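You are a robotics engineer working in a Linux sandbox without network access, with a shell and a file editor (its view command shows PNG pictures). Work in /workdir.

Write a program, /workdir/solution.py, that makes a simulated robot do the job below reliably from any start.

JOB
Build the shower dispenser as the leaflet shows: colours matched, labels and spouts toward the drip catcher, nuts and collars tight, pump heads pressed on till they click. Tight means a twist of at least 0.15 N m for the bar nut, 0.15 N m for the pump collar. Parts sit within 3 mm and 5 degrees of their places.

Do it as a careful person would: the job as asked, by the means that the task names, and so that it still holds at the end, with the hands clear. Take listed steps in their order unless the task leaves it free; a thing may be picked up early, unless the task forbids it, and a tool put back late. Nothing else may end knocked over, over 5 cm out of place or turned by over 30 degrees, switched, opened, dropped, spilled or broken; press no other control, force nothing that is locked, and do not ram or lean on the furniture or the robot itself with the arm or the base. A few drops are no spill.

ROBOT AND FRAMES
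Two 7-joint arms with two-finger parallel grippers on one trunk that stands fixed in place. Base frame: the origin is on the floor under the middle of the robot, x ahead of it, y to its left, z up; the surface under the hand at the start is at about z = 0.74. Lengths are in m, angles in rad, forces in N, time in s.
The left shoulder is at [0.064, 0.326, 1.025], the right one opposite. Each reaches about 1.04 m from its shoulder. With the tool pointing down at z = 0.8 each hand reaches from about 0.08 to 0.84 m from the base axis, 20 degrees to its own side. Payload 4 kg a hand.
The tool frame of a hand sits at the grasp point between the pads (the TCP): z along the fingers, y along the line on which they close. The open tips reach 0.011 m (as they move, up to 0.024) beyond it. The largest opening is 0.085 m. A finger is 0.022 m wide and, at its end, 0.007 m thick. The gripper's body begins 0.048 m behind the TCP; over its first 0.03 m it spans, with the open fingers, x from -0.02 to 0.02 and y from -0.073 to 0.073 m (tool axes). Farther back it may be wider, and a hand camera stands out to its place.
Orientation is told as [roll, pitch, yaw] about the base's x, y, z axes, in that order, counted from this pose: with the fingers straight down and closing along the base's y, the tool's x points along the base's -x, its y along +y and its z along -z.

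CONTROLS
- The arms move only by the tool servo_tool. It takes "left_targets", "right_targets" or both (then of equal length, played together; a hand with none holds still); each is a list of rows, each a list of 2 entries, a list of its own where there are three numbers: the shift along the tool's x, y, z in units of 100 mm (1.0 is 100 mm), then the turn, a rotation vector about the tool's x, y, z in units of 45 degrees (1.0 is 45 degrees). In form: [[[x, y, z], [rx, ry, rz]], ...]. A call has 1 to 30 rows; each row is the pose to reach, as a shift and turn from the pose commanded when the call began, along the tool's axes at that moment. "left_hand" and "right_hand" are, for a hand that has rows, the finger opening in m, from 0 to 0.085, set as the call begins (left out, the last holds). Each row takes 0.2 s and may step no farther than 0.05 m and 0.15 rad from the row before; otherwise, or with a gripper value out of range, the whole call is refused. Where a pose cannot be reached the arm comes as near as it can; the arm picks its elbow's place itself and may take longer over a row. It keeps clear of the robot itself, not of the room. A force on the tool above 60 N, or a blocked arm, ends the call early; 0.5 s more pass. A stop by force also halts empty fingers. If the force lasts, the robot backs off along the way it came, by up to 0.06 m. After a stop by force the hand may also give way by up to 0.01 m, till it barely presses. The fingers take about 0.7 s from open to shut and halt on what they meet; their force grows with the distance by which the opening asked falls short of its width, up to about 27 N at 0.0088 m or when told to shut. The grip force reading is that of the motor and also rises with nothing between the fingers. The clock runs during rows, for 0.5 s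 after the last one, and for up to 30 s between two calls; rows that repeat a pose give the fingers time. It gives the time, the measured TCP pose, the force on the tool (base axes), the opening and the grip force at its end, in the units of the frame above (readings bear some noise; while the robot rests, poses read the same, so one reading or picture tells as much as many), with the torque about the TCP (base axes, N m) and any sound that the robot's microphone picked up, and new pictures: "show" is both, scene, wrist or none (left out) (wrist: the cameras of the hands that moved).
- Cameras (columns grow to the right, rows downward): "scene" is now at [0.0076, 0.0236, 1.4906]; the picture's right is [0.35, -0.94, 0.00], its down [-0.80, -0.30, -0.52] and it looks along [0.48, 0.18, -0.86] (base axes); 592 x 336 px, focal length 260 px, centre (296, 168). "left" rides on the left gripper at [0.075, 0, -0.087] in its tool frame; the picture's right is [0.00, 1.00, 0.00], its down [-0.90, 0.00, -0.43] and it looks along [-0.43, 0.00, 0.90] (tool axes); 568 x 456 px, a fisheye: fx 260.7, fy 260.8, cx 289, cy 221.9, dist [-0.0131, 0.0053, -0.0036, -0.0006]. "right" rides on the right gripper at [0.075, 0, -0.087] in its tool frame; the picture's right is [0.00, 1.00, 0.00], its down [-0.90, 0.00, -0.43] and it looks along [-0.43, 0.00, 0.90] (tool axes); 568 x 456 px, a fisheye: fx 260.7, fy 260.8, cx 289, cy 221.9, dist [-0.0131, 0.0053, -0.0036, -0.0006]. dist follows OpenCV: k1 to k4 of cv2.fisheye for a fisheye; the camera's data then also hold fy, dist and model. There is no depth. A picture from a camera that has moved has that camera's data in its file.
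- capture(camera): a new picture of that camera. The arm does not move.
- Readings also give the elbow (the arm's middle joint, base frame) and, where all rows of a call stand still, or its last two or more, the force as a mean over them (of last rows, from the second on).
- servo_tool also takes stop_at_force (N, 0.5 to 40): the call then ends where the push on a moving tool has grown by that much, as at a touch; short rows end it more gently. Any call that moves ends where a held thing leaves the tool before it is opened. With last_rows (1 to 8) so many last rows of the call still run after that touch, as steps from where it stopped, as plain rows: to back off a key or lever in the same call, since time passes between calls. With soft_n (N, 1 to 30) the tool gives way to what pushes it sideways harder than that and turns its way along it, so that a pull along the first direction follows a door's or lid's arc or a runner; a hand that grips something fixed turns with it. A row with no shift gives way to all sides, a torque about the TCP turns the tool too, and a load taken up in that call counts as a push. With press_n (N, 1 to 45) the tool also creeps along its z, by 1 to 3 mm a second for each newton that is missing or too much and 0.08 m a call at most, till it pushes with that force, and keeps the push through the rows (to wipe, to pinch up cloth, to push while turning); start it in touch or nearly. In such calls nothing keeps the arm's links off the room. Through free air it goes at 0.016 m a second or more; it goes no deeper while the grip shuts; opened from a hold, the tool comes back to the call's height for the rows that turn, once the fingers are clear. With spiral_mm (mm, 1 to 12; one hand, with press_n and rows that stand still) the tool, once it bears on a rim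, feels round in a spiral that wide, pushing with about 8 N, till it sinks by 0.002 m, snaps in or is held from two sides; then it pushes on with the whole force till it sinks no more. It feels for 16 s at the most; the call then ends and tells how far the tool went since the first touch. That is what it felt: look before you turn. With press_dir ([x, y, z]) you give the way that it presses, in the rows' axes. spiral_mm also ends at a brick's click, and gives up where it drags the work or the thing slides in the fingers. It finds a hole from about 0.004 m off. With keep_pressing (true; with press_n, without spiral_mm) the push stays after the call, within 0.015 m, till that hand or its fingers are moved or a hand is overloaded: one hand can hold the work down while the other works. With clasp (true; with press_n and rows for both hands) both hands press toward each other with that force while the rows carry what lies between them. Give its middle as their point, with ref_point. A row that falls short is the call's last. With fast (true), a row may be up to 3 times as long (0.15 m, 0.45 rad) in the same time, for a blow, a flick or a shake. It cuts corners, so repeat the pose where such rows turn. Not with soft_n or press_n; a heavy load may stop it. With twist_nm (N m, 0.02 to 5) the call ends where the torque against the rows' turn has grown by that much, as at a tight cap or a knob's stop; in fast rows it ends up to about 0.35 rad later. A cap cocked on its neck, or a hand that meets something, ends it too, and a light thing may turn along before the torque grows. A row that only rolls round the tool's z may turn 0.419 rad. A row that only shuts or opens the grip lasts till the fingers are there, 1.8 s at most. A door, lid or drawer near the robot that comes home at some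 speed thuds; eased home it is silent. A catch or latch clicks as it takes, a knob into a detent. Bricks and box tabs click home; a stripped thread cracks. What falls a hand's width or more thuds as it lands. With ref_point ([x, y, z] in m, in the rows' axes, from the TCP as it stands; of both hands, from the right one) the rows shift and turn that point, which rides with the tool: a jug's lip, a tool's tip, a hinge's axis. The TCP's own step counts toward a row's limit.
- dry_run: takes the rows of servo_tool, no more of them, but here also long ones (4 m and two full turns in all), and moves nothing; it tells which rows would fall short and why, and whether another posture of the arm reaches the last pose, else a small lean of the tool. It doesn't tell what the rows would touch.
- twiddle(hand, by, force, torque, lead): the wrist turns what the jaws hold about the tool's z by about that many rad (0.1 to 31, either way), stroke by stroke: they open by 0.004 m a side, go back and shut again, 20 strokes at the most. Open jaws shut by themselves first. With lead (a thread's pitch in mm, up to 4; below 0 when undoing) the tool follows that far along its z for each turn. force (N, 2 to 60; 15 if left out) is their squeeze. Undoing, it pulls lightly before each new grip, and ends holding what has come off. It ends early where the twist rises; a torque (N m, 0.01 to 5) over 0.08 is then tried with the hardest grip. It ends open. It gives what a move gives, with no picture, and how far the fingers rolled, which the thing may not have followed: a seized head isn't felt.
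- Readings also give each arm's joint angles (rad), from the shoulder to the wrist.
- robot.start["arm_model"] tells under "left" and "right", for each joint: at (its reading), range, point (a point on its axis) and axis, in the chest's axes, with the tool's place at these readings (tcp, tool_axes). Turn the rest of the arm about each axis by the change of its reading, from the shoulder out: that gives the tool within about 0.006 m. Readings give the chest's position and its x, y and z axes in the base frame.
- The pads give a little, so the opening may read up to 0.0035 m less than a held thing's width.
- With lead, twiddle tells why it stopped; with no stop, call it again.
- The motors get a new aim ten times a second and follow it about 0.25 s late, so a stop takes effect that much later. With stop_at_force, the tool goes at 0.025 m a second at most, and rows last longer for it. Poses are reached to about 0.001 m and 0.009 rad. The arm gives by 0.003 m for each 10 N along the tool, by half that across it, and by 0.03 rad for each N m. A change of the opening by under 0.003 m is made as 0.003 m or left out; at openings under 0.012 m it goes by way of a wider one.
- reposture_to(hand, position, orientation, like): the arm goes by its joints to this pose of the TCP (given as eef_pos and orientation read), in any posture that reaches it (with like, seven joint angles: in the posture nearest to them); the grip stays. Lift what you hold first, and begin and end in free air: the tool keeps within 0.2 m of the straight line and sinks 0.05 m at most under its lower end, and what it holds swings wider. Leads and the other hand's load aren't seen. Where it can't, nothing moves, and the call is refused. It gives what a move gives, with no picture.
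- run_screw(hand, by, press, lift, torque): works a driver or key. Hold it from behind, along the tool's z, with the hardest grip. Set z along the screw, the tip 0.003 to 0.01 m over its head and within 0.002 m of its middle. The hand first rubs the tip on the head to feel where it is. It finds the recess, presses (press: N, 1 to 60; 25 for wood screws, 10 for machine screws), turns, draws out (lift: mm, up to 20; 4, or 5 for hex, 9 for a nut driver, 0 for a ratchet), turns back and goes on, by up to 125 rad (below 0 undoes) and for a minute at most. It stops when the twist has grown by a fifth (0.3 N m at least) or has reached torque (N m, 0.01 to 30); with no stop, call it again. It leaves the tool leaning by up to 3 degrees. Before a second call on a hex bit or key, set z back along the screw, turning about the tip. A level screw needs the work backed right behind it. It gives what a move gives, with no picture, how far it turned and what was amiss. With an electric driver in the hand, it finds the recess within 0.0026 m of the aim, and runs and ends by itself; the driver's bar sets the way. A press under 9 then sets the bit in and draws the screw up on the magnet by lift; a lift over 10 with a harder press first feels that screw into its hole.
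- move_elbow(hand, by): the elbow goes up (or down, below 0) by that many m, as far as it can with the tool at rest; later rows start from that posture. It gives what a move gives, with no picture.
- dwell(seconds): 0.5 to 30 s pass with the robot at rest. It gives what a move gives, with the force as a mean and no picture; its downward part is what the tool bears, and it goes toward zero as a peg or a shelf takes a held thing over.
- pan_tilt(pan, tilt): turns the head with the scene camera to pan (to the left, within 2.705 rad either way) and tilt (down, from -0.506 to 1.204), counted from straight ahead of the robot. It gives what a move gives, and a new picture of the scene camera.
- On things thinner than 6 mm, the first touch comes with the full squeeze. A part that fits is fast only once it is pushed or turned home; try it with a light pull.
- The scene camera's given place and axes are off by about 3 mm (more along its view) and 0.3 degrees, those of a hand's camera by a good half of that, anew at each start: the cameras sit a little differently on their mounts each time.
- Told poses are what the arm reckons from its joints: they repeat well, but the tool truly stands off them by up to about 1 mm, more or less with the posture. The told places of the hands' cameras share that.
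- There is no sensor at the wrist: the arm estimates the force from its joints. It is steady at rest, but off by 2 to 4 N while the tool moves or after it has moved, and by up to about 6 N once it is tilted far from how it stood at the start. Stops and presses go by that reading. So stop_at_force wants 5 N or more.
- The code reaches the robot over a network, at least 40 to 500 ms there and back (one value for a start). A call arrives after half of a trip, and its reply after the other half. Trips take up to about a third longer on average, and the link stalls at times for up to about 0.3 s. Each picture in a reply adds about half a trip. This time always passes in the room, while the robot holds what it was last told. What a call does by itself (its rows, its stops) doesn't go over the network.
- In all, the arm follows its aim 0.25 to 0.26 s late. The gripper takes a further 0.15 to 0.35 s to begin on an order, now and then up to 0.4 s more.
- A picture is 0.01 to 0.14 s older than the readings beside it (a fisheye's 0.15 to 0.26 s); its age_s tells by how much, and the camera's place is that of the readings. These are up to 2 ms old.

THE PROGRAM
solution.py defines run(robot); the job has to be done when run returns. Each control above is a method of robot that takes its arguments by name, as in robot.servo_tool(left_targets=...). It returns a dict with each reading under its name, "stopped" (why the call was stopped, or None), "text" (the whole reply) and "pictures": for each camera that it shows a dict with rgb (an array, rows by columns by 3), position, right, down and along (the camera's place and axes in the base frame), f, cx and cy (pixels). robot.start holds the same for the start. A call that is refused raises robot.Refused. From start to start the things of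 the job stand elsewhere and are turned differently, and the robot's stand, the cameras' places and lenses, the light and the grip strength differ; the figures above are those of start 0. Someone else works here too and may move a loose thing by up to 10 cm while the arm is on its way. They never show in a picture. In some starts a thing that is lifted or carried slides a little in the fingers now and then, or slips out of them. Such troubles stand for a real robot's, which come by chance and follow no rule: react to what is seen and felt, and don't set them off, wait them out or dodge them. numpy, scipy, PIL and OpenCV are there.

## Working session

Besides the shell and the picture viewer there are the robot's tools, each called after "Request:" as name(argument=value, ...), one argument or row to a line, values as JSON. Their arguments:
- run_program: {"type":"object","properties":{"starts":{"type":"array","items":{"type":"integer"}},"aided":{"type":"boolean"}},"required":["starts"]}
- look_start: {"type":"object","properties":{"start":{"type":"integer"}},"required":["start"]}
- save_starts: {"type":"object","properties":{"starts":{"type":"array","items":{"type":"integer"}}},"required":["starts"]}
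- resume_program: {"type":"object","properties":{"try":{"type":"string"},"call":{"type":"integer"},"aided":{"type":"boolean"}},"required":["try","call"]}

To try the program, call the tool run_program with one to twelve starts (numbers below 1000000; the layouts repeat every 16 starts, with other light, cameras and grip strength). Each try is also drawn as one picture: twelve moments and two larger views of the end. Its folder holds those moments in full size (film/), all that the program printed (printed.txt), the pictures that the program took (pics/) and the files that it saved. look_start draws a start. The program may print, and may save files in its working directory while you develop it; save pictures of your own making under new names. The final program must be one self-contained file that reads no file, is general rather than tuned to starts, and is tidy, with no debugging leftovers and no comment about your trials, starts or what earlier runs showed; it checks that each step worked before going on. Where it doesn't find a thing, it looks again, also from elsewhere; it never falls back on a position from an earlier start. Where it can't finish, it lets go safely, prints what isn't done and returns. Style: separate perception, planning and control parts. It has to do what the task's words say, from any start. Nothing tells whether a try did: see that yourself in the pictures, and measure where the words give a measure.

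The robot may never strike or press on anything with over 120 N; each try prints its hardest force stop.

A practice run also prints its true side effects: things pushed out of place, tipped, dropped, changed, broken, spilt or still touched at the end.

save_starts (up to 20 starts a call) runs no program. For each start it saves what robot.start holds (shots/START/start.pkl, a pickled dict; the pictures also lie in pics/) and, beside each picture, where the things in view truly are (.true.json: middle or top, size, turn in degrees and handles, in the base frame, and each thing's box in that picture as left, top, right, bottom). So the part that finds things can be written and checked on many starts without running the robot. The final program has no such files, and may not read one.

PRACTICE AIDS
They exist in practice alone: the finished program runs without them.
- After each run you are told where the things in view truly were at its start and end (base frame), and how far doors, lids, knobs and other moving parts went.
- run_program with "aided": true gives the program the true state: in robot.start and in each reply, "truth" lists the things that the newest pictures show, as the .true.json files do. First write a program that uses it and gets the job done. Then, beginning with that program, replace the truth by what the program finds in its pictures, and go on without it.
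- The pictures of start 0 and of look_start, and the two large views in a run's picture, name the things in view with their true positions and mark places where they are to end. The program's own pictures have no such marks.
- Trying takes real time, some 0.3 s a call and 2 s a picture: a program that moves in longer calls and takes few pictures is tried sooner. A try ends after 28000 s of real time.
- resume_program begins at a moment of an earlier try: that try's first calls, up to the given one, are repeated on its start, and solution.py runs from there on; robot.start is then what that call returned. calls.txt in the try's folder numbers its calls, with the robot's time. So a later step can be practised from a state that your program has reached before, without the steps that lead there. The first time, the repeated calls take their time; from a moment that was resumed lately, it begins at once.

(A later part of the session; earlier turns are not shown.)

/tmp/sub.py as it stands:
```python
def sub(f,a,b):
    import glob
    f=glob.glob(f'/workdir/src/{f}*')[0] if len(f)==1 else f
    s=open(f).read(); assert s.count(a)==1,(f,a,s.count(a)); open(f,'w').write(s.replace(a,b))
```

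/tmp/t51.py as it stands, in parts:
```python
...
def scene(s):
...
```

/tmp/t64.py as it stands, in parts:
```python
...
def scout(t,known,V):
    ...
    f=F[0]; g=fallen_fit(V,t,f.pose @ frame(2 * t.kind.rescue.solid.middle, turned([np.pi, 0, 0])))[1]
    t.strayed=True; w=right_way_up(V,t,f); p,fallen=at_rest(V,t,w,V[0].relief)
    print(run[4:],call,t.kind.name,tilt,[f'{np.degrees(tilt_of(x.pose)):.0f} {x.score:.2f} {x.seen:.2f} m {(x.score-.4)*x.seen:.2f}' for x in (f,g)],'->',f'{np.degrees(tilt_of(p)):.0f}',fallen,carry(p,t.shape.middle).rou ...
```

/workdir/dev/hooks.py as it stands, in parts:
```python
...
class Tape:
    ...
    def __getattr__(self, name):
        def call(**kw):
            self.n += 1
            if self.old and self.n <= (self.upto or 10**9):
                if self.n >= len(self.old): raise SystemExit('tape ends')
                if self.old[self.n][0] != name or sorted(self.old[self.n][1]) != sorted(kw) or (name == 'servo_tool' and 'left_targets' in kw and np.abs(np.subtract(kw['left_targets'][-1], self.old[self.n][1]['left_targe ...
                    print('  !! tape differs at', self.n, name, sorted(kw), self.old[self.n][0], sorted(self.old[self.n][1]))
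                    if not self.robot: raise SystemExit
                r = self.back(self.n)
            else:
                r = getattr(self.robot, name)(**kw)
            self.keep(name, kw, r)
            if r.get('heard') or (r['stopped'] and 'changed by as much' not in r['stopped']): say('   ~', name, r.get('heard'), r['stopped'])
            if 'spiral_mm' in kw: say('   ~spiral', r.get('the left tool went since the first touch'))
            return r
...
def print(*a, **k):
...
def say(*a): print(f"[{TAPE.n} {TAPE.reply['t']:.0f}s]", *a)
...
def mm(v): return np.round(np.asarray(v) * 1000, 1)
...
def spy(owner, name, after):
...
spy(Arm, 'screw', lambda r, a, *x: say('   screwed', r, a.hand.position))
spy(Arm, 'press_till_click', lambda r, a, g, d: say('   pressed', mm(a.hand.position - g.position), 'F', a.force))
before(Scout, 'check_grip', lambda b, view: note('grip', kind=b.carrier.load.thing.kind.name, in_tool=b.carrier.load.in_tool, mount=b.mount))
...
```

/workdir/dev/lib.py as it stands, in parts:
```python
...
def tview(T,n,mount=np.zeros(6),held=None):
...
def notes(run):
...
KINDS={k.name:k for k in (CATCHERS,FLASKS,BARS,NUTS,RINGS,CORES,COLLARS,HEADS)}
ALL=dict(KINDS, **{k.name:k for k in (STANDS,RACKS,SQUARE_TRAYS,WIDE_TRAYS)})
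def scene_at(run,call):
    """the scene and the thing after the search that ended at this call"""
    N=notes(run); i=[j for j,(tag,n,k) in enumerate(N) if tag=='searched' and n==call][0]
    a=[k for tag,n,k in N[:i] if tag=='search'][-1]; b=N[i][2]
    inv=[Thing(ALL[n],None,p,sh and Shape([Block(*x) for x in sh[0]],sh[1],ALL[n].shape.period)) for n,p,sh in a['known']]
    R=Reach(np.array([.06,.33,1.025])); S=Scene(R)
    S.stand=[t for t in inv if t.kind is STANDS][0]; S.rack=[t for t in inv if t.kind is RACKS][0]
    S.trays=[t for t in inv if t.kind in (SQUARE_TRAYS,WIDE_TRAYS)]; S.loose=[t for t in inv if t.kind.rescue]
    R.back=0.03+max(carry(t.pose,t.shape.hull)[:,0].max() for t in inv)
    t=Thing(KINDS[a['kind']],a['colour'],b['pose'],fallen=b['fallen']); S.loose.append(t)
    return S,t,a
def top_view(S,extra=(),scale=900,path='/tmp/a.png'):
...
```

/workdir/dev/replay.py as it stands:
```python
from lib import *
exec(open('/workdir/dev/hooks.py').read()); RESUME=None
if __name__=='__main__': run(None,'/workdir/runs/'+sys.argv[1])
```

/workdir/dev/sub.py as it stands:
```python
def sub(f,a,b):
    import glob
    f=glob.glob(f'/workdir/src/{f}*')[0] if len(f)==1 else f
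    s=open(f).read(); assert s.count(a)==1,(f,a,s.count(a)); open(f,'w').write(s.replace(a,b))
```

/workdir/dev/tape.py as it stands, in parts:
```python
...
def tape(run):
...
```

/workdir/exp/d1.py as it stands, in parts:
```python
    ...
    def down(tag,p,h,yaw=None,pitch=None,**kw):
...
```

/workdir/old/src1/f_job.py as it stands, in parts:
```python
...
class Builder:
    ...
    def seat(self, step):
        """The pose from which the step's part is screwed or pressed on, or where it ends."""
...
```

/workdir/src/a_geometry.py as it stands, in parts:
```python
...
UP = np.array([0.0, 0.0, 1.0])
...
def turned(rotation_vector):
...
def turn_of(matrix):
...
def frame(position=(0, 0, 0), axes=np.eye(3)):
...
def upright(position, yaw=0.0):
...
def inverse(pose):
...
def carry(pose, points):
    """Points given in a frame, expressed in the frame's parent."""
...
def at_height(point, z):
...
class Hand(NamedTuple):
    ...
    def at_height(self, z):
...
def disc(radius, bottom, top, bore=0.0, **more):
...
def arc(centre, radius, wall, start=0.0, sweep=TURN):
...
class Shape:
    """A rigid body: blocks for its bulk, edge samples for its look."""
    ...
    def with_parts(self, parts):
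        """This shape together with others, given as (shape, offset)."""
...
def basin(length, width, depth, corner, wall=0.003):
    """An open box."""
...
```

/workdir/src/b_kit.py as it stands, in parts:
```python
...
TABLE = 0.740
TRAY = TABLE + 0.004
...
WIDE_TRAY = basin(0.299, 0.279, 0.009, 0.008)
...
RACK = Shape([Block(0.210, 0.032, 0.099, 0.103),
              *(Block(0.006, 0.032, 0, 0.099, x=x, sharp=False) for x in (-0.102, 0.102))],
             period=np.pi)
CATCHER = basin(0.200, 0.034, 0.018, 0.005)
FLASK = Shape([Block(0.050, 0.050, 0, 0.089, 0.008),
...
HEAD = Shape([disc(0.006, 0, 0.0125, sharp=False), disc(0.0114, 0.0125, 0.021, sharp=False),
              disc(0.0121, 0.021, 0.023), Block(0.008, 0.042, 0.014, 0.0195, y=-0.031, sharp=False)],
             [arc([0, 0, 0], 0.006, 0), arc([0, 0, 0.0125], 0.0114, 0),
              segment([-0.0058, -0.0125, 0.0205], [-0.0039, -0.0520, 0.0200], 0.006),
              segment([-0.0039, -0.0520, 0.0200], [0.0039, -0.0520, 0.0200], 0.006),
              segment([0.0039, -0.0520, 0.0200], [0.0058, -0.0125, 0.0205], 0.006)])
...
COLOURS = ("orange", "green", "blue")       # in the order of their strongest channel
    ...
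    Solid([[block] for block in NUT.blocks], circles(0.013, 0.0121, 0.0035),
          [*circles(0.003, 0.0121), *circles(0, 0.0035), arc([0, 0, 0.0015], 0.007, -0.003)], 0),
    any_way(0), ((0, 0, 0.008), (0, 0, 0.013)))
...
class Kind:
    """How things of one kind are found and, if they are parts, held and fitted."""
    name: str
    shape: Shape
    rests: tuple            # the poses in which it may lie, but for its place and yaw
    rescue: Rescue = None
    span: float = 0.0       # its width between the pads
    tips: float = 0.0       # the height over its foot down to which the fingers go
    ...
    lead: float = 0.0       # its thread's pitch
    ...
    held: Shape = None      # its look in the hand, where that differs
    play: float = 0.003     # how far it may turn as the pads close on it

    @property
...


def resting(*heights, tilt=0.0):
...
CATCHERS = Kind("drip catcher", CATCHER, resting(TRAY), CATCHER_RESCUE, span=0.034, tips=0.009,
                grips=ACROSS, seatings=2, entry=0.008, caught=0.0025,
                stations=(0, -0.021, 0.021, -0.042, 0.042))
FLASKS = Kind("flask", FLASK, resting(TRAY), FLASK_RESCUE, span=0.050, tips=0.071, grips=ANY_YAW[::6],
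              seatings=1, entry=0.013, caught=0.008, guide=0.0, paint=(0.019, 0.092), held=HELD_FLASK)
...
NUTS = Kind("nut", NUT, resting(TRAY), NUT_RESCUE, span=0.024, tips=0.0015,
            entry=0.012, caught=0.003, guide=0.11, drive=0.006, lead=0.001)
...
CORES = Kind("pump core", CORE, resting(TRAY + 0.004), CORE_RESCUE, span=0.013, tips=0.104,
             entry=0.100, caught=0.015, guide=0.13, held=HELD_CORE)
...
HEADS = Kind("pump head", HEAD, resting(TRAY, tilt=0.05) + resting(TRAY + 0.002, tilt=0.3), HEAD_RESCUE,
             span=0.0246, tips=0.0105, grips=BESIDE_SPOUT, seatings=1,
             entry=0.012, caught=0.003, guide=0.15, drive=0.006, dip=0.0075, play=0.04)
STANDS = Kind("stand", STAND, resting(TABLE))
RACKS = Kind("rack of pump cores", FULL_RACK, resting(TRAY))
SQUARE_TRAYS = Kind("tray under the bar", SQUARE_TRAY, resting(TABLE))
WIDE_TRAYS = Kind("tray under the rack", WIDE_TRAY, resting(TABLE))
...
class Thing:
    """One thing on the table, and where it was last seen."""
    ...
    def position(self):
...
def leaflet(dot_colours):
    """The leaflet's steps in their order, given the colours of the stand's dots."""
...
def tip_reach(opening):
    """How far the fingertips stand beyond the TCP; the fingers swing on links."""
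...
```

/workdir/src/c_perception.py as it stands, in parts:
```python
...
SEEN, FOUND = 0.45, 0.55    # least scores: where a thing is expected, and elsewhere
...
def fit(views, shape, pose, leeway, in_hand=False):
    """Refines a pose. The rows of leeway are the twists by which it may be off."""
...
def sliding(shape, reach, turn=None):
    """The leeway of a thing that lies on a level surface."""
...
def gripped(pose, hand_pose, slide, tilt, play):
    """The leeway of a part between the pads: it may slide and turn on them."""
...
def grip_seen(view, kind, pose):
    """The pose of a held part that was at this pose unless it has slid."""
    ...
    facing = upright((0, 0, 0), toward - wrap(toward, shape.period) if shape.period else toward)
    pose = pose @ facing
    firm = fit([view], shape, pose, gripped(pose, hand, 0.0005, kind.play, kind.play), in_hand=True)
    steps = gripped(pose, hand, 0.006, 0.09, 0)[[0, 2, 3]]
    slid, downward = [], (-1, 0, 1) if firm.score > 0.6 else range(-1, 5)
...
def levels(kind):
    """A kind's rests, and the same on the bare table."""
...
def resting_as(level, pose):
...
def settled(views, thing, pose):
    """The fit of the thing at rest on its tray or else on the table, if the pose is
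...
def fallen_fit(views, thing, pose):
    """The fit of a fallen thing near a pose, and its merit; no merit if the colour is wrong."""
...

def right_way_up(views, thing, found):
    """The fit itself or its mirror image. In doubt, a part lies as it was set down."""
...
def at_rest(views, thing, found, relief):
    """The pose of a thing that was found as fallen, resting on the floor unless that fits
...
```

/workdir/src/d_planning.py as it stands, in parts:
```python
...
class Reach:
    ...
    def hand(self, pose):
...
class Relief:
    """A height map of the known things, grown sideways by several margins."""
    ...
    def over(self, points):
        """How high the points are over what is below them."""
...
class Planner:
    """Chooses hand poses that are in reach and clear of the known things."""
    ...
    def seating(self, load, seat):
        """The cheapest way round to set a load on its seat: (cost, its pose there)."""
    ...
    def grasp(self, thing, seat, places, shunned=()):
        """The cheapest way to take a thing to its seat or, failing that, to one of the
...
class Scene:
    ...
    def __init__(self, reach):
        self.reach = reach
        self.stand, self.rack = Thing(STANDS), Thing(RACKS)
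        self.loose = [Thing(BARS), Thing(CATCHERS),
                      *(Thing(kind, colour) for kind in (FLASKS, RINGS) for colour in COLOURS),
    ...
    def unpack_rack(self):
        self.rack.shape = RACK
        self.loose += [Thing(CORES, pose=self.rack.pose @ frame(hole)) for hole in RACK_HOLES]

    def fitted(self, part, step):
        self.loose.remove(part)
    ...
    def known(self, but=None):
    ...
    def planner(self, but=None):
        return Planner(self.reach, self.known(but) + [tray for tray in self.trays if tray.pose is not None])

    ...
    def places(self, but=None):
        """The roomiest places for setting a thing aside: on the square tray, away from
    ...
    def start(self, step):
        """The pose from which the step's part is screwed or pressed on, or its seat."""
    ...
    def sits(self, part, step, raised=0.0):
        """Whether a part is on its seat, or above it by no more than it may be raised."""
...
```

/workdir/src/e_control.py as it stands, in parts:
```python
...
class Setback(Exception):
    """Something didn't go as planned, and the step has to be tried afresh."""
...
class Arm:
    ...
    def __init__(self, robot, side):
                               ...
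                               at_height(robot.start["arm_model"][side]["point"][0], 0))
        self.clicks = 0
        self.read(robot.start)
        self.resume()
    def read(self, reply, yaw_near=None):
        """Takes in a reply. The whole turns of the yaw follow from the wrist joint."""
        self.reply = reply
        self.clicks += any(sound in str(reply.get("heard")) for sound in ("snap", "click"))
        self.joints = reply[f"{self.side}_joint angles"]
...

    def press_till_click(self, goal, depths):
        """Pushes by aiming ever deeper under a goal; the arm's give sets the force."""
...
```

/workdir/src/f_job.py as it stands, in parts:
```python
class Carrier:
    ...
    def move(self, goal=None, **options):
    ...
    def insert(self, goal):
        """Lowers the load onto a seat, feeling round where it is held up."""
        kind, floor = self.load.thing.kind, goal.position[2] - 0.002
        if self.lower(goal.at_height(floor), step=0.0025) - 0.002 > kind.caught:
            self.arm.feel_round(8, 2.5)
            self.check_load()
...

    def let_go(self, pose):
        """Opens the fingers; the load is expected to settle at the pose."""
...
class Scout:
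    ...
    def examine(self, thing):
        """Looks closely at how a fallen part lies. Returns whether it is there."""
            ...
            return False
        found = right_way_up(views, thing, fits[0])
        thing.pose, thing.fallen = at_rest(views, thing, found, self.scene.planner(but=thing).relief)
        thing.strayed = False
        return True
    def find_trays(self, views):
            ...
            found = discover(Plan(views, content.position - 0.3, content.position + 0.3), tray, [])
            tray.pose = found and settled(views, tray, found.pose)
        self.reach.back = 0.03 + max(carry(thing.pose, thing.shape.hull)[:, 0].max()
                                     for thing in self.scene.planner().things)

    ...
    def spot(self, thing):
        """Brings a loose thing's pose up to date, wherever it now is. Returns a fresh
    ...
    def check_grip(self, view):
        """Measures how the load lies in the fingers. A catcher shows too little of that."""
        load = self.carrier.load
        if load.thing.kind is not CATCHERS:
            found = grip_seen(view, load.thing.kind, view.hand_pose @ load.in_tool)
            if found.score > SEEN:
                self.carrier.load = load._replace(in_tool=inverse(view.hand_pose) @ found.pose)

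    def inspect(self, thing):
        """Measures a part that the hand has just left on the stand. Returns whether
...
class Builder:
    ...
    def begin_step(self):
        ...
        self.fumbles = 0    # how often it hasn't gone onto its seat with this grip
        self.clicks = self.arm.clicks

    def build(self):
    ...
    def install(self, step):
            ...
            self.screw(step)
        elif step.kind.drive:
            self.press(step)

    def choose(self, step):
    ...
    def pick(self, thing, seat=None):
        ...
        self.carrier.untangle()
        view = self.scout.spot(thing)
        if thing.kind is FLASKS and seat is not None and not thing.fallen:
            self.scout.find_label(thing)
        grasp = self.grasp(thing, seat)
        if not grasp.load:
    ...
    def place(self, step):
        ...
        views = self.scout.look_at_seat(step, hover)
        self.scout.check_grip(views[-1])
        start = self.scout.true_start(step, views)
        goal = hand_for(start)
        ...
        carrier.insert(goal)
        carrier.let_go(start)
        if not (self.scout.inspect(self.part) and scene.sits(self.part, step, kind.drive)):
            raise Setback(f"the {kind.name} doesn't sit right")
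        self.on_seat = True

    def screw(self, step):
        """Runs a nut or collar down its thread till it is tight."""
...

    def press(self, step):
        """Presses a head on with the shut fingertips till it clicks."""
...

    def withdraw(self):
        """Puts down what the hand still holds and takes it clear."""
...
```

```bash
cd /workdir; cat > /tmp/e2.py <<'E'
from sub import sub
sub('b','arc([0, 0, 0.0015], 0.007, -0.003)','arc([0, 0, 0.003], 0.007, -0.003)')
sub('c','def right_way_up('+open('/workdir/src/c_perception.py').read().split('def right_way_up(')[1],'''def rests_near(kind, pose, relief):
    """The poses near this one in which a part would rest on the floor, each with
    whether it would count as fallen."""
    solid, up = kind.rescue.solid, pose[2, :3]
    rests = [(resting_as(level, pose), False) for level in levels(kind)]
    landing = max(kind.rescue.landings, key=lambda landing: landing @ up)
    if landing[2] < 0.5:
        laid = pose @ frame(solid.middle, turned(np.cross(landing, up))) @ frame(-solid.middle)
        foot = carry(laid, solid.hull)[:, 2].min()
        rests += [(frame(UP * (floor - foot)) @ laid, True) for floor in (TRAY, TABLE)]
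    for rest, fallen in rests:
        hull = carry(rest, solid.hull)
        gap = relief.over(at_height(carry(rest, solid.middle), hull[:, 2].min())[None])[0]
        shift = np.abs(hull - carry(pose, solid.hull)).max()
        if gap > -0.002 and (shift < 0.015 and gap < 0.002 if fallen else shift < 0.009):
            yield rest, fallen


def true_lie(views, thing, found, relief):
    """The pose of a thing that was found as fallen, and whether it is fallen indeed. It may be
    the other way up. In doubt, it rests on the floor and lies as it was set down."""
    def merit(option):
        as_set_down = 0 if thing.strayed else option[0].pose[:3, 2] @ thing.pose[:3, 2]
        return (option[0].score - 0.4) * option[0].seen + 0.15 * as_set_down

    rescue, solid = thing.kind.rescue, thing.kind.rescue.solid
    flipped = fallen_fit(views, thing, found.pose @ frame(2 * solid.middle, turned([np.pi, 0, 0])))[1]
    ways, options = sorted((found, flipped), key=lambda way: -way.pose[2, 2]), []
    for way in ways[:1] if rescue.two_faced else ways:
        options.append((way._replace(score=way.score - 0.06), True))
        options += [(fit(views, solid, pose, sliding(solid, 0.003)), fallen)
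                    for pose, fallen in rests_near(thing.kind, way.pose, relief)]
    best, fallen = max(options, key=merit)
    return best.pose, fallen
''')
sub('f','''        found = right_way_up(views, thing, fits[0])
        thing.pose, thing.fallen = at_rest(views, thing, found, self.scene.planner(but=thing).relief)
''','''        thing.pose, thing.fallen = true_lie(views, thing, fits[0], self.scene.planner(but=thing).relief)
''')
sub('/tmp/t64.py',"w=right_way_up(V,t,f); p,fallen=at_rest(V,t,w,V[0].relief)","p,fallen=true_lie(V,t,f,V[0].relief); w=f")
E
dev/py /tmp/e2.py; dev/py /tmp/t64.py 0 > /tmp/o0 2>&1 & dev/py /tmp/t64.py 1 > /tmp/o1 2>&1; wait; cat /tmp/o0 /tmp/o1 | sort -k3,3 -s
```

```text
start48 788 collar 90 ['90 0.63 3.63 m 0.85', '90 0.62 3.25 m 0.72'] -> 90 True [0.4596 0.6035 0.7606] moved 0.2
start63 666 collar 180 ['7 0.77 3.25 m 1.21', '172 0.70 4.06 m 1.23'] -> 180 True [0.4937 0.127  0.749 ] moved 33.2
start48 759 collar 180 ['2 0.79 3.25 m 1.26', '178 0.78 4.06 m 1.53'] -> 180 True [0.4625 0.6034 0.753 ] moved 32.7
start48 817 collar 0 ['1 0.87 3.25 m 1.54', '179 0.62 4.06 m 0.90'] -> 0 False [0.417  0.6383 0.753 ] moved 1.0
start63 923 collar 90 ['90 0.58 1.85 m 0.34', '90 0.55 3.25 m 0.50'] -> 90 True [0.5192 0.4672 0.7603] moved 0.8
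start111 97 flask 90 ['90 0.74 1.44 m 0.49', '88 0.33 1.52 m -0.11'] -> 90 True [0.3868 0.3301 0.7648] moved 0.5
start111 168 flask 0 ['0 0.81 1.63 m 0.67', '179 0.42 1.27 m 0.03'] -> 0 False [0.48  0.747 0.804] moved 0.5
start105 173 nut 180 ['1 0.81 2.84 m 1.18', '179 0.79 3.05 m 1.18'] -> 180 True [ 0.2972 -0.144   0.7505] moved 20.5
start105 261 nut 180 ['2 0.82 2.99 m 1.25', '179 0.78 3.19 m 1.22'] -> 180 True [0.4587 0.6084 0.7505] moved 20.6
start48 154 nut 0 ['1 0.87 2.50 m 1.19', '179 0.81 2.65 m 1.08'] -> 1 True [0.3367 0.0537 0.7596] moved 0.0
start57 197 nut 0 ['2 0.76 2.61 m 0.94', '177 0.68 2.80 m 0.79'] -> 2 True [0.3956 0.0555 0.7686] moved 0.0
start63 160 nut 0 ['0 0.83 2.99 m 1.28', '175 0.77 3.17 m 1.18'] -> 0 False [0.5247 0.0769 0.7465] moved 0.5
start105 202 nut 180 ['1 0.83 2.99 m 1.29', '179 0.80 3.19 m 1.29'] -> 180 True [0.4604 0.6087 0.7505] moved 20.6
start105 378 nut 180 ['1 0.81 2.99 m 1.23', '180 0.79 3.19 m 1.24'] -> 180 True [0.4594 0.6083 0.7505] moved 20.6
start48 183 nut 0 ['2 0.85 2.99 m 1.34', '178 0.78 3.19 m 1.20'] -> 0 False [0.5068 0.6028 0.7505] moved 0.8
start57 226 nut 0 ['2 0.85 2.99 m 1.35', '177 0.77 3.21 m 1.19'] -> 0 False [0.4613 0.605  0.7505] moved 0.7
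start108 517 pump head 180 ['174 0.59 2.00 m 0.38', '10 0.16 1.68 m -0.40'] -> 180 True [0.51   0.5854 0.7565] moved 2.8
start102 462 pump head 90 ['87 0.65 1.81 m 0.46', '105 0.16 2.02 m -0.49'] -> 90 True [ 0.5294 -0.0737  0.753 ] moved 2.0
start108 547 pump head 90 ['90 0.43 2.03 m 0.07', '85 0.19 1.80 m -0.38'] -> 90 True [0.5103 0.5902 0.7529] moved 13.3
start108 488 pump head 180 ['175 0.61 2.00 m 0.43', '6 0.18 1.71 m -0.38'] -> 180 True [0.6223 0.2214 0.7525] moved 1.7
```

```bash
cd /workdir; for f in runs/02[2-9]*/log.txt; do awk '/STEP/{h=($0~/pump head/)} h&&/in hand/{s=$0} h&&/sits/{sub(/.*in hand/,"",s); t=$0; sub(/.*sits/,"",t); print s, "|", t}' $f; done > /tmp/heads.txt; wc -l /tmp/heads.txt; sort -n /tmp/heads.txt | head -12; python3 - <<'E'
import re,numpy as np
Y=[];Z=[]
for l in open('/tmp/heads.txt'):
    v=[float(x) for x in re.findall(r'-?\d+\.\d*',l)]
    Y.append(v[-1]); Z.append(v[7])
print(np.sort(np.abs(Y))[-10:], np.sort(np.abs(Z))[-10:])
E
```

```text
69 /tmp/heads.txt
 0.33 seen 0.60 foot [-0.3 -0.5 -0.3] [ 0.1  0.1 -0.8] |  False [-0.6 -1.4  7.8] [ 0.   0.  -6.6]
 0.50 seen 0.61 foot [0.2 0.5 0.1] [ 1.1 -1.3 -3.5] |  True [-0.2  0.2  6.5] [0.  0.  0.2]
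 0.58 seen 0.60 foot [ 0.   0.2 -0.3] [-1.  -1.   1.4] |  True [0.7 0.9 5.7] [ 0.   0.  -0.3]
 0.60 seen 0.60 foot [-0.   0.3 -0.5] [-0.8 -0.9 -0.5] |  True [0.2 0.9 6.4] [0. 0. 0.]
 0.62 seen 0.61 foot [-1.1  1.  -0.8] [-0.2 -1.2 -0.3] |  True [ 1.  -0.4  6.5] [0.  0.  0.2]
 0.63 seen 0.53 foot [0.1 0.7 0.2] [-2.  -2.8 -2.5] |  True [-0.3 -0.1  6.7] [0.  0.  0.4]
 0.63 seen 0.60 foot [ 0.2 -0.2  0. ] [-0.7 -1.2  1.7] |  True [0.5 1.3 5.7] [ 0.   0.  -0.1]
 0.63 seen 0.61 foot [ 0.8 -0.3  0.1] [-0.5 -0.8  3.5] |  True [0.1 0.2 6.7] [0.  0.  0.5]
 0.64 seen 0.60 foot [ 0.1 -0.6 -0.5] [ 0.4 -0.2  1. ] |  True [-1.  -0.6  6.4] [0.  0.  0.5]
 0.65 seen 0.59 foot [ 0.2 -0.4 -0.4] [ 0.3 -0.6 -1.4] |  True [ 0.1 -0.1  6.1] [0.  0.  0.4]
 0.65 seen 0.61 foot [-1.   1.3 -1.1] [-1.   0.8  0.1] |  True [0.1 0.6 6.2] [ 0.   0.  -0.1]
 0.66 seen 0.53 foot [-0.5 -0.1 -0.3] [0.3 0.1 2.3] |  True [ 0.4 -1.1  5.6] [0.  0.  0.1]
[0.5 0.5 0.5 0.5 0.5 0.5 0.5 0.5 0.7 6.6] [3.5 3.5 3.5 3.7 3.8 4.7 5.5 6.1 6.7 7.1]
```

```bash
cd /workdir; grep -n -B3 -A14 "in hand 0.33 seen 0.60" runs/02[2-9]*/log.txt | cut -c1-200; grep -h "in hand" runs/02[2-9]*/log.txt | sed 's/.*in hand//' | sort -n | head -20
```

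```text
runs/024_start57/log.txt-156-[384 1570s] STEP pump head 0.0 cpu 143
runs/024_start57/log.txt-157-[391 1590s]    at [ 0.4817 -0.0493  0.744 ] yaw -89 tilt 3 free z 0.7458 score 0.78
runs/024_start57/log.txt-158-[394 1596s]    picked w 0.0247 yaw-mid 0.75 pitch 0.05 dev [-0.   0.3  0.1]
runs/024_start57/log.txt:159:[400 1607s]    in hand 0.33 seen 0.60 foot [-0.3 -0.5 -0.3] [ 0.1  0.1 -0.8]
runs/024_start57/log.txt-160-[400 1607s]    seat [0.4693 0.25   0.903 ] guide [ 0. -0.] score 0.33 stand yaw -127.4
runs/024_start57/log.txt-161-[402 1611s]    inserted dev [ 0.5 -0.6 -0.2] F [-0.8  0.2  3.4] pitch -0.00
runs/024_start57/log.txt-162-[407 1621s]    measured None
runs/024_start57/log.txt-163-[411 1628s]    measured None
runs/024_start57/log.txt-164-[415 1638s]    measured [-0.3 -1.1  1.8] [ 0.   0.  -6.6] score 0.55 seen 0.60
runs/024_start57/log.txt-165-[415 1638s]    sits False [-0.6 -1.4  7.8] [ 0.   0.  -6.6]
runs/024_start57/log.txt-166-Trying again: the pump head doesn't sit right.
runs/024_start57/log.txt-167-[415 1638s] STEP pump head 0.0 cpu 152
runs/024_start57/log.txt-168-[421 1652s]    at [0.4696 0.2493 0.9048] yaw -135 tilt 2 free z 0.9048 score 0.73
runs/024_start57/log.txt-169-[424 1657s]    picked w 0.0247 yaw-mid -0.59 pitch 0.03 dev [-0.2  0.1 -0.3]
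runs/024_start57/log.txt-170-[430 1666s]    in hand 0.75 seen 0.60 foot [ 0.7 -0.8  0.7] [ 0.3 -1.5  0.4]
runs/024_start57/log.txt-171-[430 1666s]    seat [0.4698 0.25   0.903 ] guide [-0.  0.] score 0.34 stand yaw -127.4
runs/024_start57/log.txt-172-[433 1671s]    inserted dev [ 0.8 -0.8  1.4] F [ 2.  -1.9  4.6] pitch 0.03
runs/024_start57/log.txt-173-[438 1680s]    measured [0.5 1.5 1. ] [0. 0. 0.] score 0.78 seen 0.66
 0.33 seen 0.32 [0.7 0.6 0.5] [ 0.   1.3 -0.5]
 0.33 seen 0.60 foot [-0.3 -0.5 -0.3] [ 0.1  0.1 -0.8]
 0.35 seen 0.26 [-0.1  0.  -0. ] [ 0.   0.5 -0. ]
 0.36 seen 0.33 [ 2.1  0.1 -4.9] [ 0.   3.7 -0.1]
 0.37 seen 0.26 [ 0.5 -0.  -0.9] [-0.   0.7  0. ]
 0.39 seen 0.78 [1.5 0.1 0.8] [ -0.  -13.9  -1.6]
 0.42 seen 0.26 [ 0.6 -0.6  0. ] [0.  0.  0.1]
 0.42 seen 0.62 foot [-0.2 -1.3 -0.5] [ 0.3  0.1 -0. ]
 0.42 seen 0.83 foot [ 0.2 -1.  -0.3] [ 0. -0. -0.]
 0.43 seen 0.78 [-2.7 -0.   1.1] [ 0.  -1.5  0.2]
 0.43 seen 0.80 [-1.8 -0.  -0.1] [ 0.  -0.4  0.3]
 0.44 seen 0.26 [-0.2 -0.7  1.1] [0.  0.5 0.1]
 0.44 seen 0.55 foot [-0.3  0.3 -0.1] [ 0.2 -0.   0. ]
 0.44 seen 0.63 foot [-0.  -0.6 -0.3] [ 0.1  0.1 -0. ]
 0.44 seen 0.79 [0.8 0.  0.1] [-0.  -0.2 -0.5]
 0.44 seen 0.83 foot [ 0.7 -0.9 -0.2] [0. 0. 0.]
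 0.45 seen 0.17 foot [-0.1 -0.8 -0.2] [-0.  0. -0.]
 0.45 seen 0.26 [-1.9 -0.5 -0.3] [0.  0.5 0.7]
 0.45 seen 0.27 [-0.9  0.4  1.8] [ 0.1  0.9 -0.2]
 0.45 seen 0.28 [0.6 0.4 0.1] [ 0.   0.3 -0.1]
```

```bash
cd /workdir; cat > /tmp/e3.py <<'E'
from sub import sub
sub('b','''    play: float = 0.003     # how far it may turn as the pads close on it
''','''    play: float = 0.003     # how far it may tilt as the pads close on it
    spins: tuple = (0,)     # by how much they may roll it round
''')
sub('b','''drive=0.006, dip=0.0075, play=0.04)''','''drive=0.006, dip=0.0075,
             play=0.04, spins=(0, 0.08, -0.08, 0.16, -0.16))''')
sub('c','''    pose = pose @ facing
    firm = fit([view], shape, pose, gripped(pose, hand, 0.0005, kind.play, kind.play), in_hand=True)
    steps''','''    rolled = [pose @ facing @ upright((0, 0, 0), spin) for spin in kind.spins]
    fits = [fit([view], shape, pose, gripped(pose, hand, 0.0005, kind.play, kind.play), in_hand=True)
            for pose in rolled]
    pose, firm = max(zip(rolled, fits), key=lambda option: option[1].score)
    steps''')
# pressing in hand
sub('e','''        self.clicks = 0
''','''        self.clicked = False
''')
sub('e','''        self.clicks += any(''','''        self.clicked |= any(''')
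s=open('/workdir/src/e_control.py').read()
sub('e',s[s.index('    def press_till_click'):s.index('    def screw')],'')
sub('f','''        kind, floor = self.load.thing.kind, goal.position[2] - 0.002
''','''        kind, floor = self.load.thing.kind, goal.position[2] - 0.002
        self.arm.clicked = False
''')
sub('f','''    def let_go(self, pose):''','''    def press_home(self, height):
        """Pushes the load down to its click by aiming ever deeper; the arm's give sets the force."""
        for depth in (0.0015, 0.004, 0.0065):
            self.move(self.arm.commanded.at_height(height - depth), step=0.001, hold=1)
            if self.arm.clicked:
                return self.move(self.arm.commanded.at_height(height))
        raise Setback(f"the {self.load.thing.kind.name} doesn't click")

    def let_go(self, pose):''')
s=open('/workdir/src/f_job.py').read()
sub('f',s[s.index('    def press(self, step)'):s.index('    def withdraw')],'')
sub('f','''        elif step.kind.drive:
            self.press(step)
''','')
sub('f','''        self.clicks = self.arm.clicks
''','')
sub('f','''        self.scout.check_grip(views[-1])
''','''        if not self.scout.check_grip(views[-1]) and kind is HEADS:
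            raise Setback("the way that the spout points isn't clear")
''')
sub('f','''        carrier.let_go(start)
        if not (self.scout.inspect(self.part) and scene.sits(self.part, step, kind.drive)):
            raise Setback(f"the {kind.name} doesn't sit right")
''','''        if kind is HEADS:   # it would tip off its stem if it were let go before the click
            carrier.press_home(goal.position[2] - kind.drive)
            carrier.let_go(scene.seat(step))
        else:
            carrier.let_go(start)
            if not (self.scout.inspect(self.part) and scene.sits(self.part, step, kind.drive)):
                raise Setback(f"the {kind.name} doesn't sit right")
''')
sub('f','''        """Measures how the load lies in the fingers. A catcher shows too little of that."""
        load = self.carrier.load
        if load.thing.kind is not CATCHERS:
            found = grip_seen(view, load.thing.kind, view.hand_pose @ load.in_tool)
            if found.score > SEEN:
                self.carrier.load = load._replace(in_tool=inverse(view.hand_pose) @ found.pose)
''','''        """Measures how the load lies in the fingers, and returns whether that showed.
        A catcher shows too little of it."""
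        load = self.carrier.load
        if load.thing.kind is not CATCHERS:
            found = grip_seen(view, load.thing.kind, view.hand_pose @ load.in_tool)
            if found.score > SEEN:
                self.carrier.load = load._replace(in_tool=inverse(view.hand_pose) @ found.pose)
                return True
        return False
''')
# pegs
sub('b','''CATCHER = basin(''','''PEG = Shape([disc(0.0035, 0, 0.010, sharp=False)])
PEG_PLACES = tuple((-0.064, y, 0) for y in (-0.0675, -0.0025, 0.0625))  # from the rack, at +x on its tray
CATCHER = basin(''')
sub('f','''            tray.pose = found and settled(views, tray, found.pose)
''','''            tray.pose = found and settled(views, tray, found.pose)
        self.scene.add_pegs()
''')
sub('d','''    def fitted(self, part, step):''','''    def add_pegs(self):
        tray = self.trays[1]
        if tray.pose is not None:
            rack = carry(inverse(tray.pose), self.rack.position)
            tray.shape = WIDE_TRAY.with_parts([(PEG, rack + np.sign(rack[0]) * np.array(place))
                                               for place in PEG_PLACES])

    def fitted(self, part, step):''')
# wary
sub('f','''        view = self.scout.spot(thing)
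        if thing.kind is FLASKS''','''        view = self.scout.spot(thing)
        if len(self.shunned) > 1 and not thing.fallen and thing.kind is not CORES:
            self.scout.examine(thing)   # it may not be standing as it seems from above
        if thing.kind is FLASKS''')
sub('/workdir/dev/hooks.py','''spy(Arm, 'press_till_click', lambda r, a, g, d: say('   pressed', mm(a.hand.position - g.position), 'F', a.force))''',
'''spy(Carrier, 'press_home', lambda r, c, h: say('   pressed', mm(c.arm.hand.position[2] - h), 'F', c.arm.force))''')
sub('/workdir/dev/hooks.py',"say('   ~', name, r.get('heard'), r['stopped'])","say('   ~', name, r.get('heard'), r['stopped'], r['left_ft_force'][2])")
E
dev/py /tmp/e3.py; cat > /tmp/t67.py <<'E'
from lib import *
for run in sorted(glob.glob('/workdir/runs/02[49]*')):
    run=run.split('/')[-1]; N=[(n,k) for tag,n,k in notes(run) if tag=='grip' and k['kind']=='pump head']
    if not N: continue
    T=tape(run); out=[]
    for n,k in N:
        v=tview(T,n,k['mount'],(HEAD,k['in_tool'])); p=v.hand_pose@k['in_tool']; f=grip_seen(v,HEADS,p)
        out.append(f"{f.score:.2f} {mm(v.hand_pose[:3,:3].T@(f.pose[:3,3]-p[:3,3]))} {np.degrees(v.hand_pose[:3,:3].T@turn_of(f.pose[:3,:3]@p[:3,:3].T)).round(1)}")
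    print(run,*out,sep=' | ')
E
dev/py /tmp/t67.py
```

```text
024_start52 | 0.64 [ 0.2 -0.3  0. ] [-0.5 -1.2  1.9] | 0.75 [-0.3 -0.1 -0.4] [-0.3 -1.6  1.4] | 0.76 [ 0.4 -0.2 -0.2] [-0.2  0.3 -0. ]
024_start53 | 0.81 [-0.3 -0.6 -0.5] [-0.2 -1.5  3.4] | 0.74 [ 1.7 -0.7 -1.3] [-0.7  7.7  0.3] | 0.81 [-0.5 -0.7 -0.6] [-1.  -1.1  2.6]
024_start54 | 0.77 [-1.   0.7 -0.6] [-0.8 -0.7 -0. ] | 0.66 [ 2.4 -1.2  0.3] [ 1.2  4.9 -2.5]
024_start55 | 0.74 [0.3 0.9 0.1] [ 0.3 -2.1 -3.8] | 0.68 [0.3 0.6 0.2] [ 1.3 -1.4 -3.3] | 0.65 [-1.   1.3 -1.1] [-1.   0.8  0.1]
024_start56 | 0.79 [-0.8 -0.6 -1. ] [0.4 0.2 0.6] | 0.80 [-0.3 -0.7 -0.8] [0.2 1.2 0. ] | 0.74 [-0.2 -0.3 -0.4] [-1.3 -0.6  3.4]
024_start57 | 0.72 [-0.  -0.7 -0.4] [-0.3 -0.5  1.4] | 0.76 [-0.3 -0.3 -0.6] [-0.2 -0.6  8. ] | 0.75 [ 0.7 -0.8  0.7] [ 0.3 -1.5  0.4] | 0.67 [ 0.  -0.7 -0.7] [-0.  -0.1  0.9]
024_start59 | 0.76 [ 1.5 -0.1  0.4] [-0.3 -1.1  3.2] | 0.76 [ 1.3 -0.3  0.4] [-0.  -1.4  3.1] | 0.77 [ 1.4 -0.1  0.4] [ 0.1 -1.6  3. ]
024_start61 | 0.81 [ 1.2 -0.1 -0. ] [ 0.3 -4.  -1.3] | 0.77 [ 1.8  0.4 -0.4] [-1.  -3.6  0. ] | 0.73 [ 1.7 -0.1  0.6] [0.3 0.5 0.8]
024_start62 | 0.65 [ 0.8 -0.4  0.1] [ 0.  -0.8  3.7] | 0.64 [ 0.1 -0.6 -0.5] [ 0.5 -0.2  1.1] | 0.75 [ 0.4 -0.7 -0. ] [ 0.2 -2.2  2.5]
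029_start100 | 0.59 [ 0.1  0.4 -0.4] [-1.6 -1.   1.2] | 0.70 [ 0.2  0.6 -0.5] [-1.1  0.2  0.2] | 0.72 [ 0.2  0.  -0.4] [-0.3  0.3  0.6]
029_start101 | 0.76 [ 0.8  0.5 -0. ] [-0.4 -0.6 -4.8] | 0.76 [1.6 0.6 0.3] [-0.2 -0.  -5.6] | 0.80 [0.8 0.4 0.1] [0.1 0.2 0.1]
029_start102 | 0.77 [0.9 0.5 0.2] [-0.2 -0.5  1.8] | 0.74 [ 0.4  1.1 -0.5] [-0.8  0.7  6.7]
029_start103 | 0.68 [ 0.7  0.9 -0. ] [ 0.3 -0.8 -3.7] | 0.50 [0.2 0.7 0.2] [ 0.1 -1.2 -4. ] | 0.62 [-1.1  1.  -0.8] [-0.2 -1.2 -0.3]
029_start104 | 0.75 [-0.1 -0.6 -0.5] [1.6 0.7 2.2] | 0.78 [ 0.5  0.2 -0.5] [0.3 0.6 7.2] | 0.76 [ 0.1  0.4 -0.5] [-0.6  0.3  1.6]
029_start106 | 0.72 [ 1.4 -0.2  0.3] [ 0.1 -1.   2.8] | 0.76 [ 1.5 -0.7  0.4] [ 0.4 -0.4  3.5] | 0.69 [0.7 0.2 0.2] [1.1 0.1 2.7]
029_start107 | 0.80 [0.4 1.  0. ] [-1.1 -1.3  2.5] | 0.78 [ 0.4  1.2 -0. ] [-1.2 -0.8  3.5] | 0.74 [ 0.7  0.7 -0.2] [-0.6 -0.3  2.3]
029_start108 | 0.75 [ 1.  -0.2  0.2] [ 0.8  0.2 -0.5] | 0.70 [1.2 0.2 0.3] [-0.4  0.2 -1.8] | 0.71 [ 1.6 -0.   0.5] [-0.1  1.5  0.5]
029_start109 | 0.79 [-1.  -0.7 -0.7] [ 0.7 -1.5  1.2] | 0.76 [ 0.2 -0.4 -0.3] [1.  1.6 2.9] | 0.77 [ 0.1 -0.3 -0.1] [-0.1  1.6  1. ]
029_start110 | 0.60 [-0.1 -0.2 -0.4] [ 0.7 -1.  -0.4] | 0.65 [ 0.2 -0.4 -0.4] [ 0.3 -0.6 -1.4] | 0.73 [ 0.8  0.3 -0.3] [-0.9  2.2 -1.2]
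029_start111 | 0.78 [1.3 0.4 0.5] [ 0.5 -1.2 -6.1] | 0.79 [ 0.9 -0.   0.2] [ 0.8 -1.4 -3.1] | 0.80 [0.8 0.2 0.3] [ 0.9 -1.  -0.8]
```

```bash
cd /workdir; cat > /tmp/e4.py <<'E'
from sub import sub
s=open('/workdir/src/b_kit.py').read()
sub('b',s[s.index('PEG = Shape'):s.index('CATCHER = basin(')],'''PEG_ROW = Shape([disc(0.0035, 0, 0.010, x=x, y=0.064, sharp=False)     # in the rack's frame
                 for x in (-0.0675, -0.0025, 0.0625)])
''')
sub('b','''SQUARE_TRAYS = Kind(''','''PEGS = Kind("pegs of the pump heads", PEG_ROW, resting(TRAY))
SQUARE_TRAYS = Kind(''')
sub('f','''        self.scene.add_pegs()
''','')
s=open('/workdir/src/d_planning.py').read()
sub('d',s[s.index('    def add_pegs'):s.index('    def fitted')],'')
sub('d','''        self.stand, self.rack = Thing(STANDS), Thing(RACKS)
''','''        self.stand, self.rack, self.pegs = Thing(STANDS), Thing(RACKS), Thing(PEGS)
''')
sub('d','''        self.rack.shape = RACK
''','''        """Tells the cores from their rack. The pegs stand beside it, where the heads are."""
        heads = np.mean([thing.position for thing in self.loose if thing.kind is HEADS], axis=0)
        self.pegs.pose = self.rack.pose @ upright((0, 0, 0), np.pi * (carry(inverse(self.rack.pose), heads)[1] < 0))
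        self.rack.shape = RACK
''')
sub('d','''        return Planner(self.reach, self.known(but) + [tray for tray in self.trays if tray.pose is not None])''',
'''        fixtures = [thing for thing in (*self.trays, self.pegs) if thing.pose is not None]
        return Planner(self.reach, self.known(but) + fixtures)''')
sub('/workdir/dev/lib.py','(STANDS,RACKS,SQUARE_TRAYS,WIDE_TRAYS)})','(STANDS,RACKS,SQUARE_TRAYS,WIDE_TRAYS,PEGS)})')
sub('/workdir/dev/lib.py','''    R.back=0.03+max(carry(t.pose,t.shape.hull)[:,0].max() for t in inv)
''','''    R.back=0.03+max(carry(t.pose,t.shape.hull)[:,0].max() for t in inv)
    S.pegs.pose=S.rack.pose@upright((0,0,0),np.pi*(S.rack.pose[0,1]>0))
''')
E
dev/py /tmp/e4.py; cat > /tmp/t68.py <<'E'
from lib import *
def chain(S,t,seat,n=5):
    for k in range(n):
        t0=time.time(); P=S.planner(but=t); g=P.grasp(t,seat,S.places(but=t))
        if not g.load: print('   none'); return
        h=S.reach.hand(g.pose); c=inverse(g.load.in_tool)
        msg=f'   cost {g.cost:.1f} span {g.load.span:.3f} slack {g.opening-g.load.span:.3f} pitch {h.pitch:.2f} roll {h.roll:.2f} closing {c[:3,1].round(2)} tips {mm(carry(c,(0,0,tip_reach(g.load.span))))} {time.time()-t0:.0f}s'
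        if np.isfinite(P.seating(g.load,seat)[0]): print(msg,'SEAT'); return
        cost,pose=P.landing(g.load,S.places(but=t)); h2=S.reach.hand(pose@inverse(g.load.in_tool))
        print(msg,'-> up',pose[2,:3].round(2),'at',carry(pose,t.shape.middle).round(3),f'pitch {h2.pitch:.2f} foot {carry(pose,t.shape.hull)[:,2].min():.4f}')
        t.pose,t.fallen=list(rests_near(t.kind,pose,P.relief))[0] if pose[2,2]<.9 else (resting_as(levels(t.kind)[1 if t.kind is HEADS else 0],pose),False)
if __name__=='__main__':
  for run,call in [('029_start102',462),('029_start108',488),('029_start108',517),('029_start108',547),('029_start105',173)]:
    S,t,a=scene_at(run,call); print(run,call)
    if t.kind is NUTS: t.pose=frame(at_height(t.position,TRAY+.013),turned([np.pi,0,0])); t.fallen=True
    else: t.pose=list(rests_near(t.kind,t.pose,S.planner(but=t).relief))[0][0]
    step=leaflet(COLOURS)[18 if t.kind is HEADS else 6]
    chain(S,t,S.start(step))
E
dev/py /tmp/t68.py
```

```text
029_start102 462
   cost 22.1 span 0.023 slack 0.020 pitch 0.30 roll 0.00 closing [ 0. -0.  1.] tips [-0.2 -3.3 11.5] 1s -> up [ 0.99  0.16 -0.  ] at [0.498 0.756 0.75 ] pitch 0.30 foot 0.7410
   cost 21.2 span 0.023 slack 0.020 pitch 0.00 roll 0.00 closing [ 0. -0.  1.] tips [-10.6  -1.7  11.5] 1s -> up [0.99 0.16 0.  ] at [0.498 0.756 0.75 ] pitch 0.00 foot 0.7410
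   cost 21.2 span 0.023 slack 0.020 pitch 0.00 roll 0.00 closing [ 0. -0.  1.] tips [-10.6  -1.7  11.5] 1s -> up [ 0.99  0.16 -0.  ] at [0.498 0.756 0.75 ] pitch 0.00 foot 0.7410
   cost 21.2 span 0.023 slack 0.020 pitch 0.00 roll 0.00 closing [ 0. -0.  1.] tips [-10.6  -1.7  11.5] 2s -> up [ 0.99  0.16 -0.  ] at [0.498 0.756 0.75 ] pitch 0.00 foot 0.7410
   cost 21.2 span 0.023 slack 0.020 pitch 0.00 roll 0.00 closing [ 0. -0.  1.] tips [-10.6  -1.7  11.5] 1s -> up [ 0.99  0.16 -0.  ] at [0.498 0.756 0.75 ] pitch 0.00 foot 0.7410
029_start108 488
   cost 30.4 span 0.024 slack 0.020 pitch -0.00 roll -0.00 closing [ 1. -0.  0.] tips [-0.   0.  22.3] 2s -> up [ 0. -0. -1.] at [0.51  0.586 0.757] pitch -0.00 foot 0.7450
   cost 25.5 span 0.064 slack 0.020 pitch 1.00 roll 0.00 closing [-0.  1.  0.] tips [  9.3 -20.1  14.3] 2s -> up [-1. -0.  0.] at [0.464 0.621 0.76 ] pitch -0.57 foot 0.7483
   cost 14.6 span 0.064 slack 0.020 pitch 0.86 roll 0.24 closing [ 0.  1. -0.] tips [ -5.9 -18.    8.6] 3s -> up [-0.  0.  1.] at [0.42  0.586 0.756] pitch -0.70 foot 0.7450
   cost 0.5 span 0.025 slack 0.012 pitch -0.30 roll 0.00 closing [-1.  0. -0.] tips [ 0.   0.  10.5] 0s SEAT
029_start108 517
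   cost 25.5 span 0.064 slack 0.020 pitch 1.00 roll -0.00 closing [-0. -1.  0.] tips [ -9.3 -20.1  14.3] 4s -> up [ 1. -0.  0.] at [0.464 0.621 0.76 ] pitch -0.57 foot 0.7483
   cost 14.6 span 0.064 slack 0.020 pitch 0.86 roll -0.24 closing [-0. -1.  0.] tips [  5.9 -18.    8.6] 3s -> up [-0.  0.  1.] at [0.42  0.586 0.756] pitch -0.70 foot 0.7450
   cost 0.3 span 0.025 slack 0.012 pitch -0.30 roll 0.00 closing [-1.  0. -0.] tips [ 0.   0.  10.5] 0s SEAT
029_start108 547
   cost 14.6 span 0.064 slack 0.020 pitch 0.86 roll 0.24 closing [ 0.  1. -0.] tips [ -5.9 -18.    8.6] 3s -> up [-0.  0.  1.] at [0.42  0.586 0.756] pitch -0.70 foot 0.7450
   cost 0.5 span 0.025 slack 0.012 pitch -0.30 roll 0.00 closing [-1.  0. -0.] tips [ 0.   0.  10.5] 0s SEAT
029_start105 173
   cost 24.1 span 0.024 slack 0.020 pitch 1.00 roll 0.00 closing [-0.  1.  0.] tips [9.3 0.  3.3] 5s -> up [-1. -0.  0.] at [0.459 0.608 0.76 ] pitch -0.57 foot 0.7483
   cost 12.7 span 0.024 slack 0.020 pitch 0.87 roll 0.00 closing [0. 1. 0.] tips [ 3.  -0.   4.6] 7s -> up [-0. -0.  1.] at [0.414 0.608 0.754] pitch -0.70 foot 0.7475
   cost 0.1 span 0.024 slack 0.012 pitch 0.00 roll 0.00 closing [ 0.26  0.97 -0.  ] tips [0.  0.  1.5] 0s SEAT
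```

```bash
cd /workdir; cat > /tmp/e5.py <<'E'
from sub import sub
sub('d','''            slope = abs(thing.pose[2, :3] @ closing)
''','''            slope = abs(up @ closing)
            if thing.kind is HEADS and slope < 0.25:    # level pads get farthest past its round back
                closing, slope = (closing - up * (up @ closing)) / np.sqrt(1 - slope ** 2), 0
''')
sub('d','''        rescue, with_thing = thing.kind.rescue, Relief([*self.things, thing])
''','''        rescue, with_thing, up = thing.kind.rescue, Relief([*self.things, thing]), thing.pose[2, :3]
''')
E
dev/py /tmp/e5.py; dev/py /tmp/t68.py
```

```text
029_start102 462
   cost 22.1 span 0.023 slack 0.020 pitch 0.30 roll 0.00 closing [-0. -0.  1.] tips [-0.2 -3.3 11.5] 1s -> up [0.99 0.16 0.  ] at [0.498 0.756 0.75 ] pitch 0.30 foot 0.7410
   cost 13.3 span 0.064 slack 0.020 pitch 1.00 roll 0.00 closing [ 0.16 -0.99  0.  ] tips [  1.7 -19.9   7.7] 4s -> up [-0.  0.  1.] at [0.465 0.578 0.756] pitch -0.57 foot 0.7450
   cost 0.5 span 0.025 slack 0.012 pitch 0.30 roll 0.00 closing [ 1.  0. -0.] tips [ 0.   0.  10.5] 0s SEAT
029_start108 488
   cost 30.4 span 0.024 slack 0.020 pitch 0.00 roll 0.00 closing [ 1. -0. -0.] tips [ 0.   0.  22.3] 2s -> up [-0.  0. -1.] at [0.51  0.586 0.757] pitch -0.00 foot 0.7450
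   cost 25.5 span 0.064 slack 0.020 pitch 1.00 roll 0.00 closing [-0.  1. -0.] tips [  9.3 -20.1  14.3] 3s -> up [-1. -0.  0.] at [0.464 0.621 0.76 ] pitch -0.57 foot 0.7483
   cost 13.3 span 0.064 slack 0.020 pitch 1.00 roll 0.00 closing [ 0.16  0.99 -0.  ] tips [ -0.8 -20.1   7.7] 3s -> up [0. 0. 1.] at [0.42  0.586 0.756] pitch -0.57 foot 0.7450
   cost 0.4 span 0.025 slack 0.012 pitch -0.30 roll 0.00 closing [-1.  0. -0.] tips [ 0.   0.  10.5] 0s SEAT
029_start108 517
   cost 25.5 span 0.064 slack 0.020 pitch 1.00 roll 0.00 closing [-0. -1. -0.] tips [ -9.3 -20.1  14.3] 4s -> up [ 1. -0. -0.] at [0.464 0.621 0.76 ] pitch -0.57 foot 0.7483
   cost 13.3 span 0.064 slack 0.020 pitch 1.00 roll 0.00 closing [ 0.16 -0.99 -0.  ] tips [  0.8 -20.1   7.7] 4s -> up [ 0. -0.  1.] at [0.42  0.586 0.757] pitch -0.57 foot 0.7450
   cost 0.4 span 0.025 slack 0.012 pitch -0.30 roll 0.00 closing [-1.  0. -0.] tips [ 0.   0.  10.5] 0s SEAT
029_start108 547
   cost 13.3 span 0.064 slack 0.020 pitch 0.87 roll 0.00 closing [ 0.16  0.99 -0.  ] tips [ -0.  -20.2   8.6] 4s -> up [0. 0. 1.] at [0.42  0.586 0.756] pitch -0.70 foot 0.7450
   cost 0.4 span 0.025 slack 0.012 pitch -0.30 roll 0.00 closing [-1.  0. -0.] tips [ 0.   0.  10.5] 0s SEAT
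029_start105 173
   cost 24.1 span 0.024 slack 0.020 pitch 1.00 roll 0.00 closing [-0.  1.  0.] tips [9.3 0.  3.3] 8s -> up [-1. -0.  0.] at [0.459 0.608 0.76 ] pitch -0.57 foot 0.7483
   cost 12.7 span 0.024 slack 0.020 pitch 0.87 roll 0.00 closing [0. 1. 0.] tips [ 3.  -0.   4.6] 7s -> up [-0. -0.  1.] at [0.414 0.608 0.754] pitch -0.70 foot 0.7475
   cost 0.1 span 0.024 slack 0.012 pitch 0.00 roll 0.00 closing [ 0.26  0.97 -0.  ] tips [0.  0.  1.5] 0s SEAT
```

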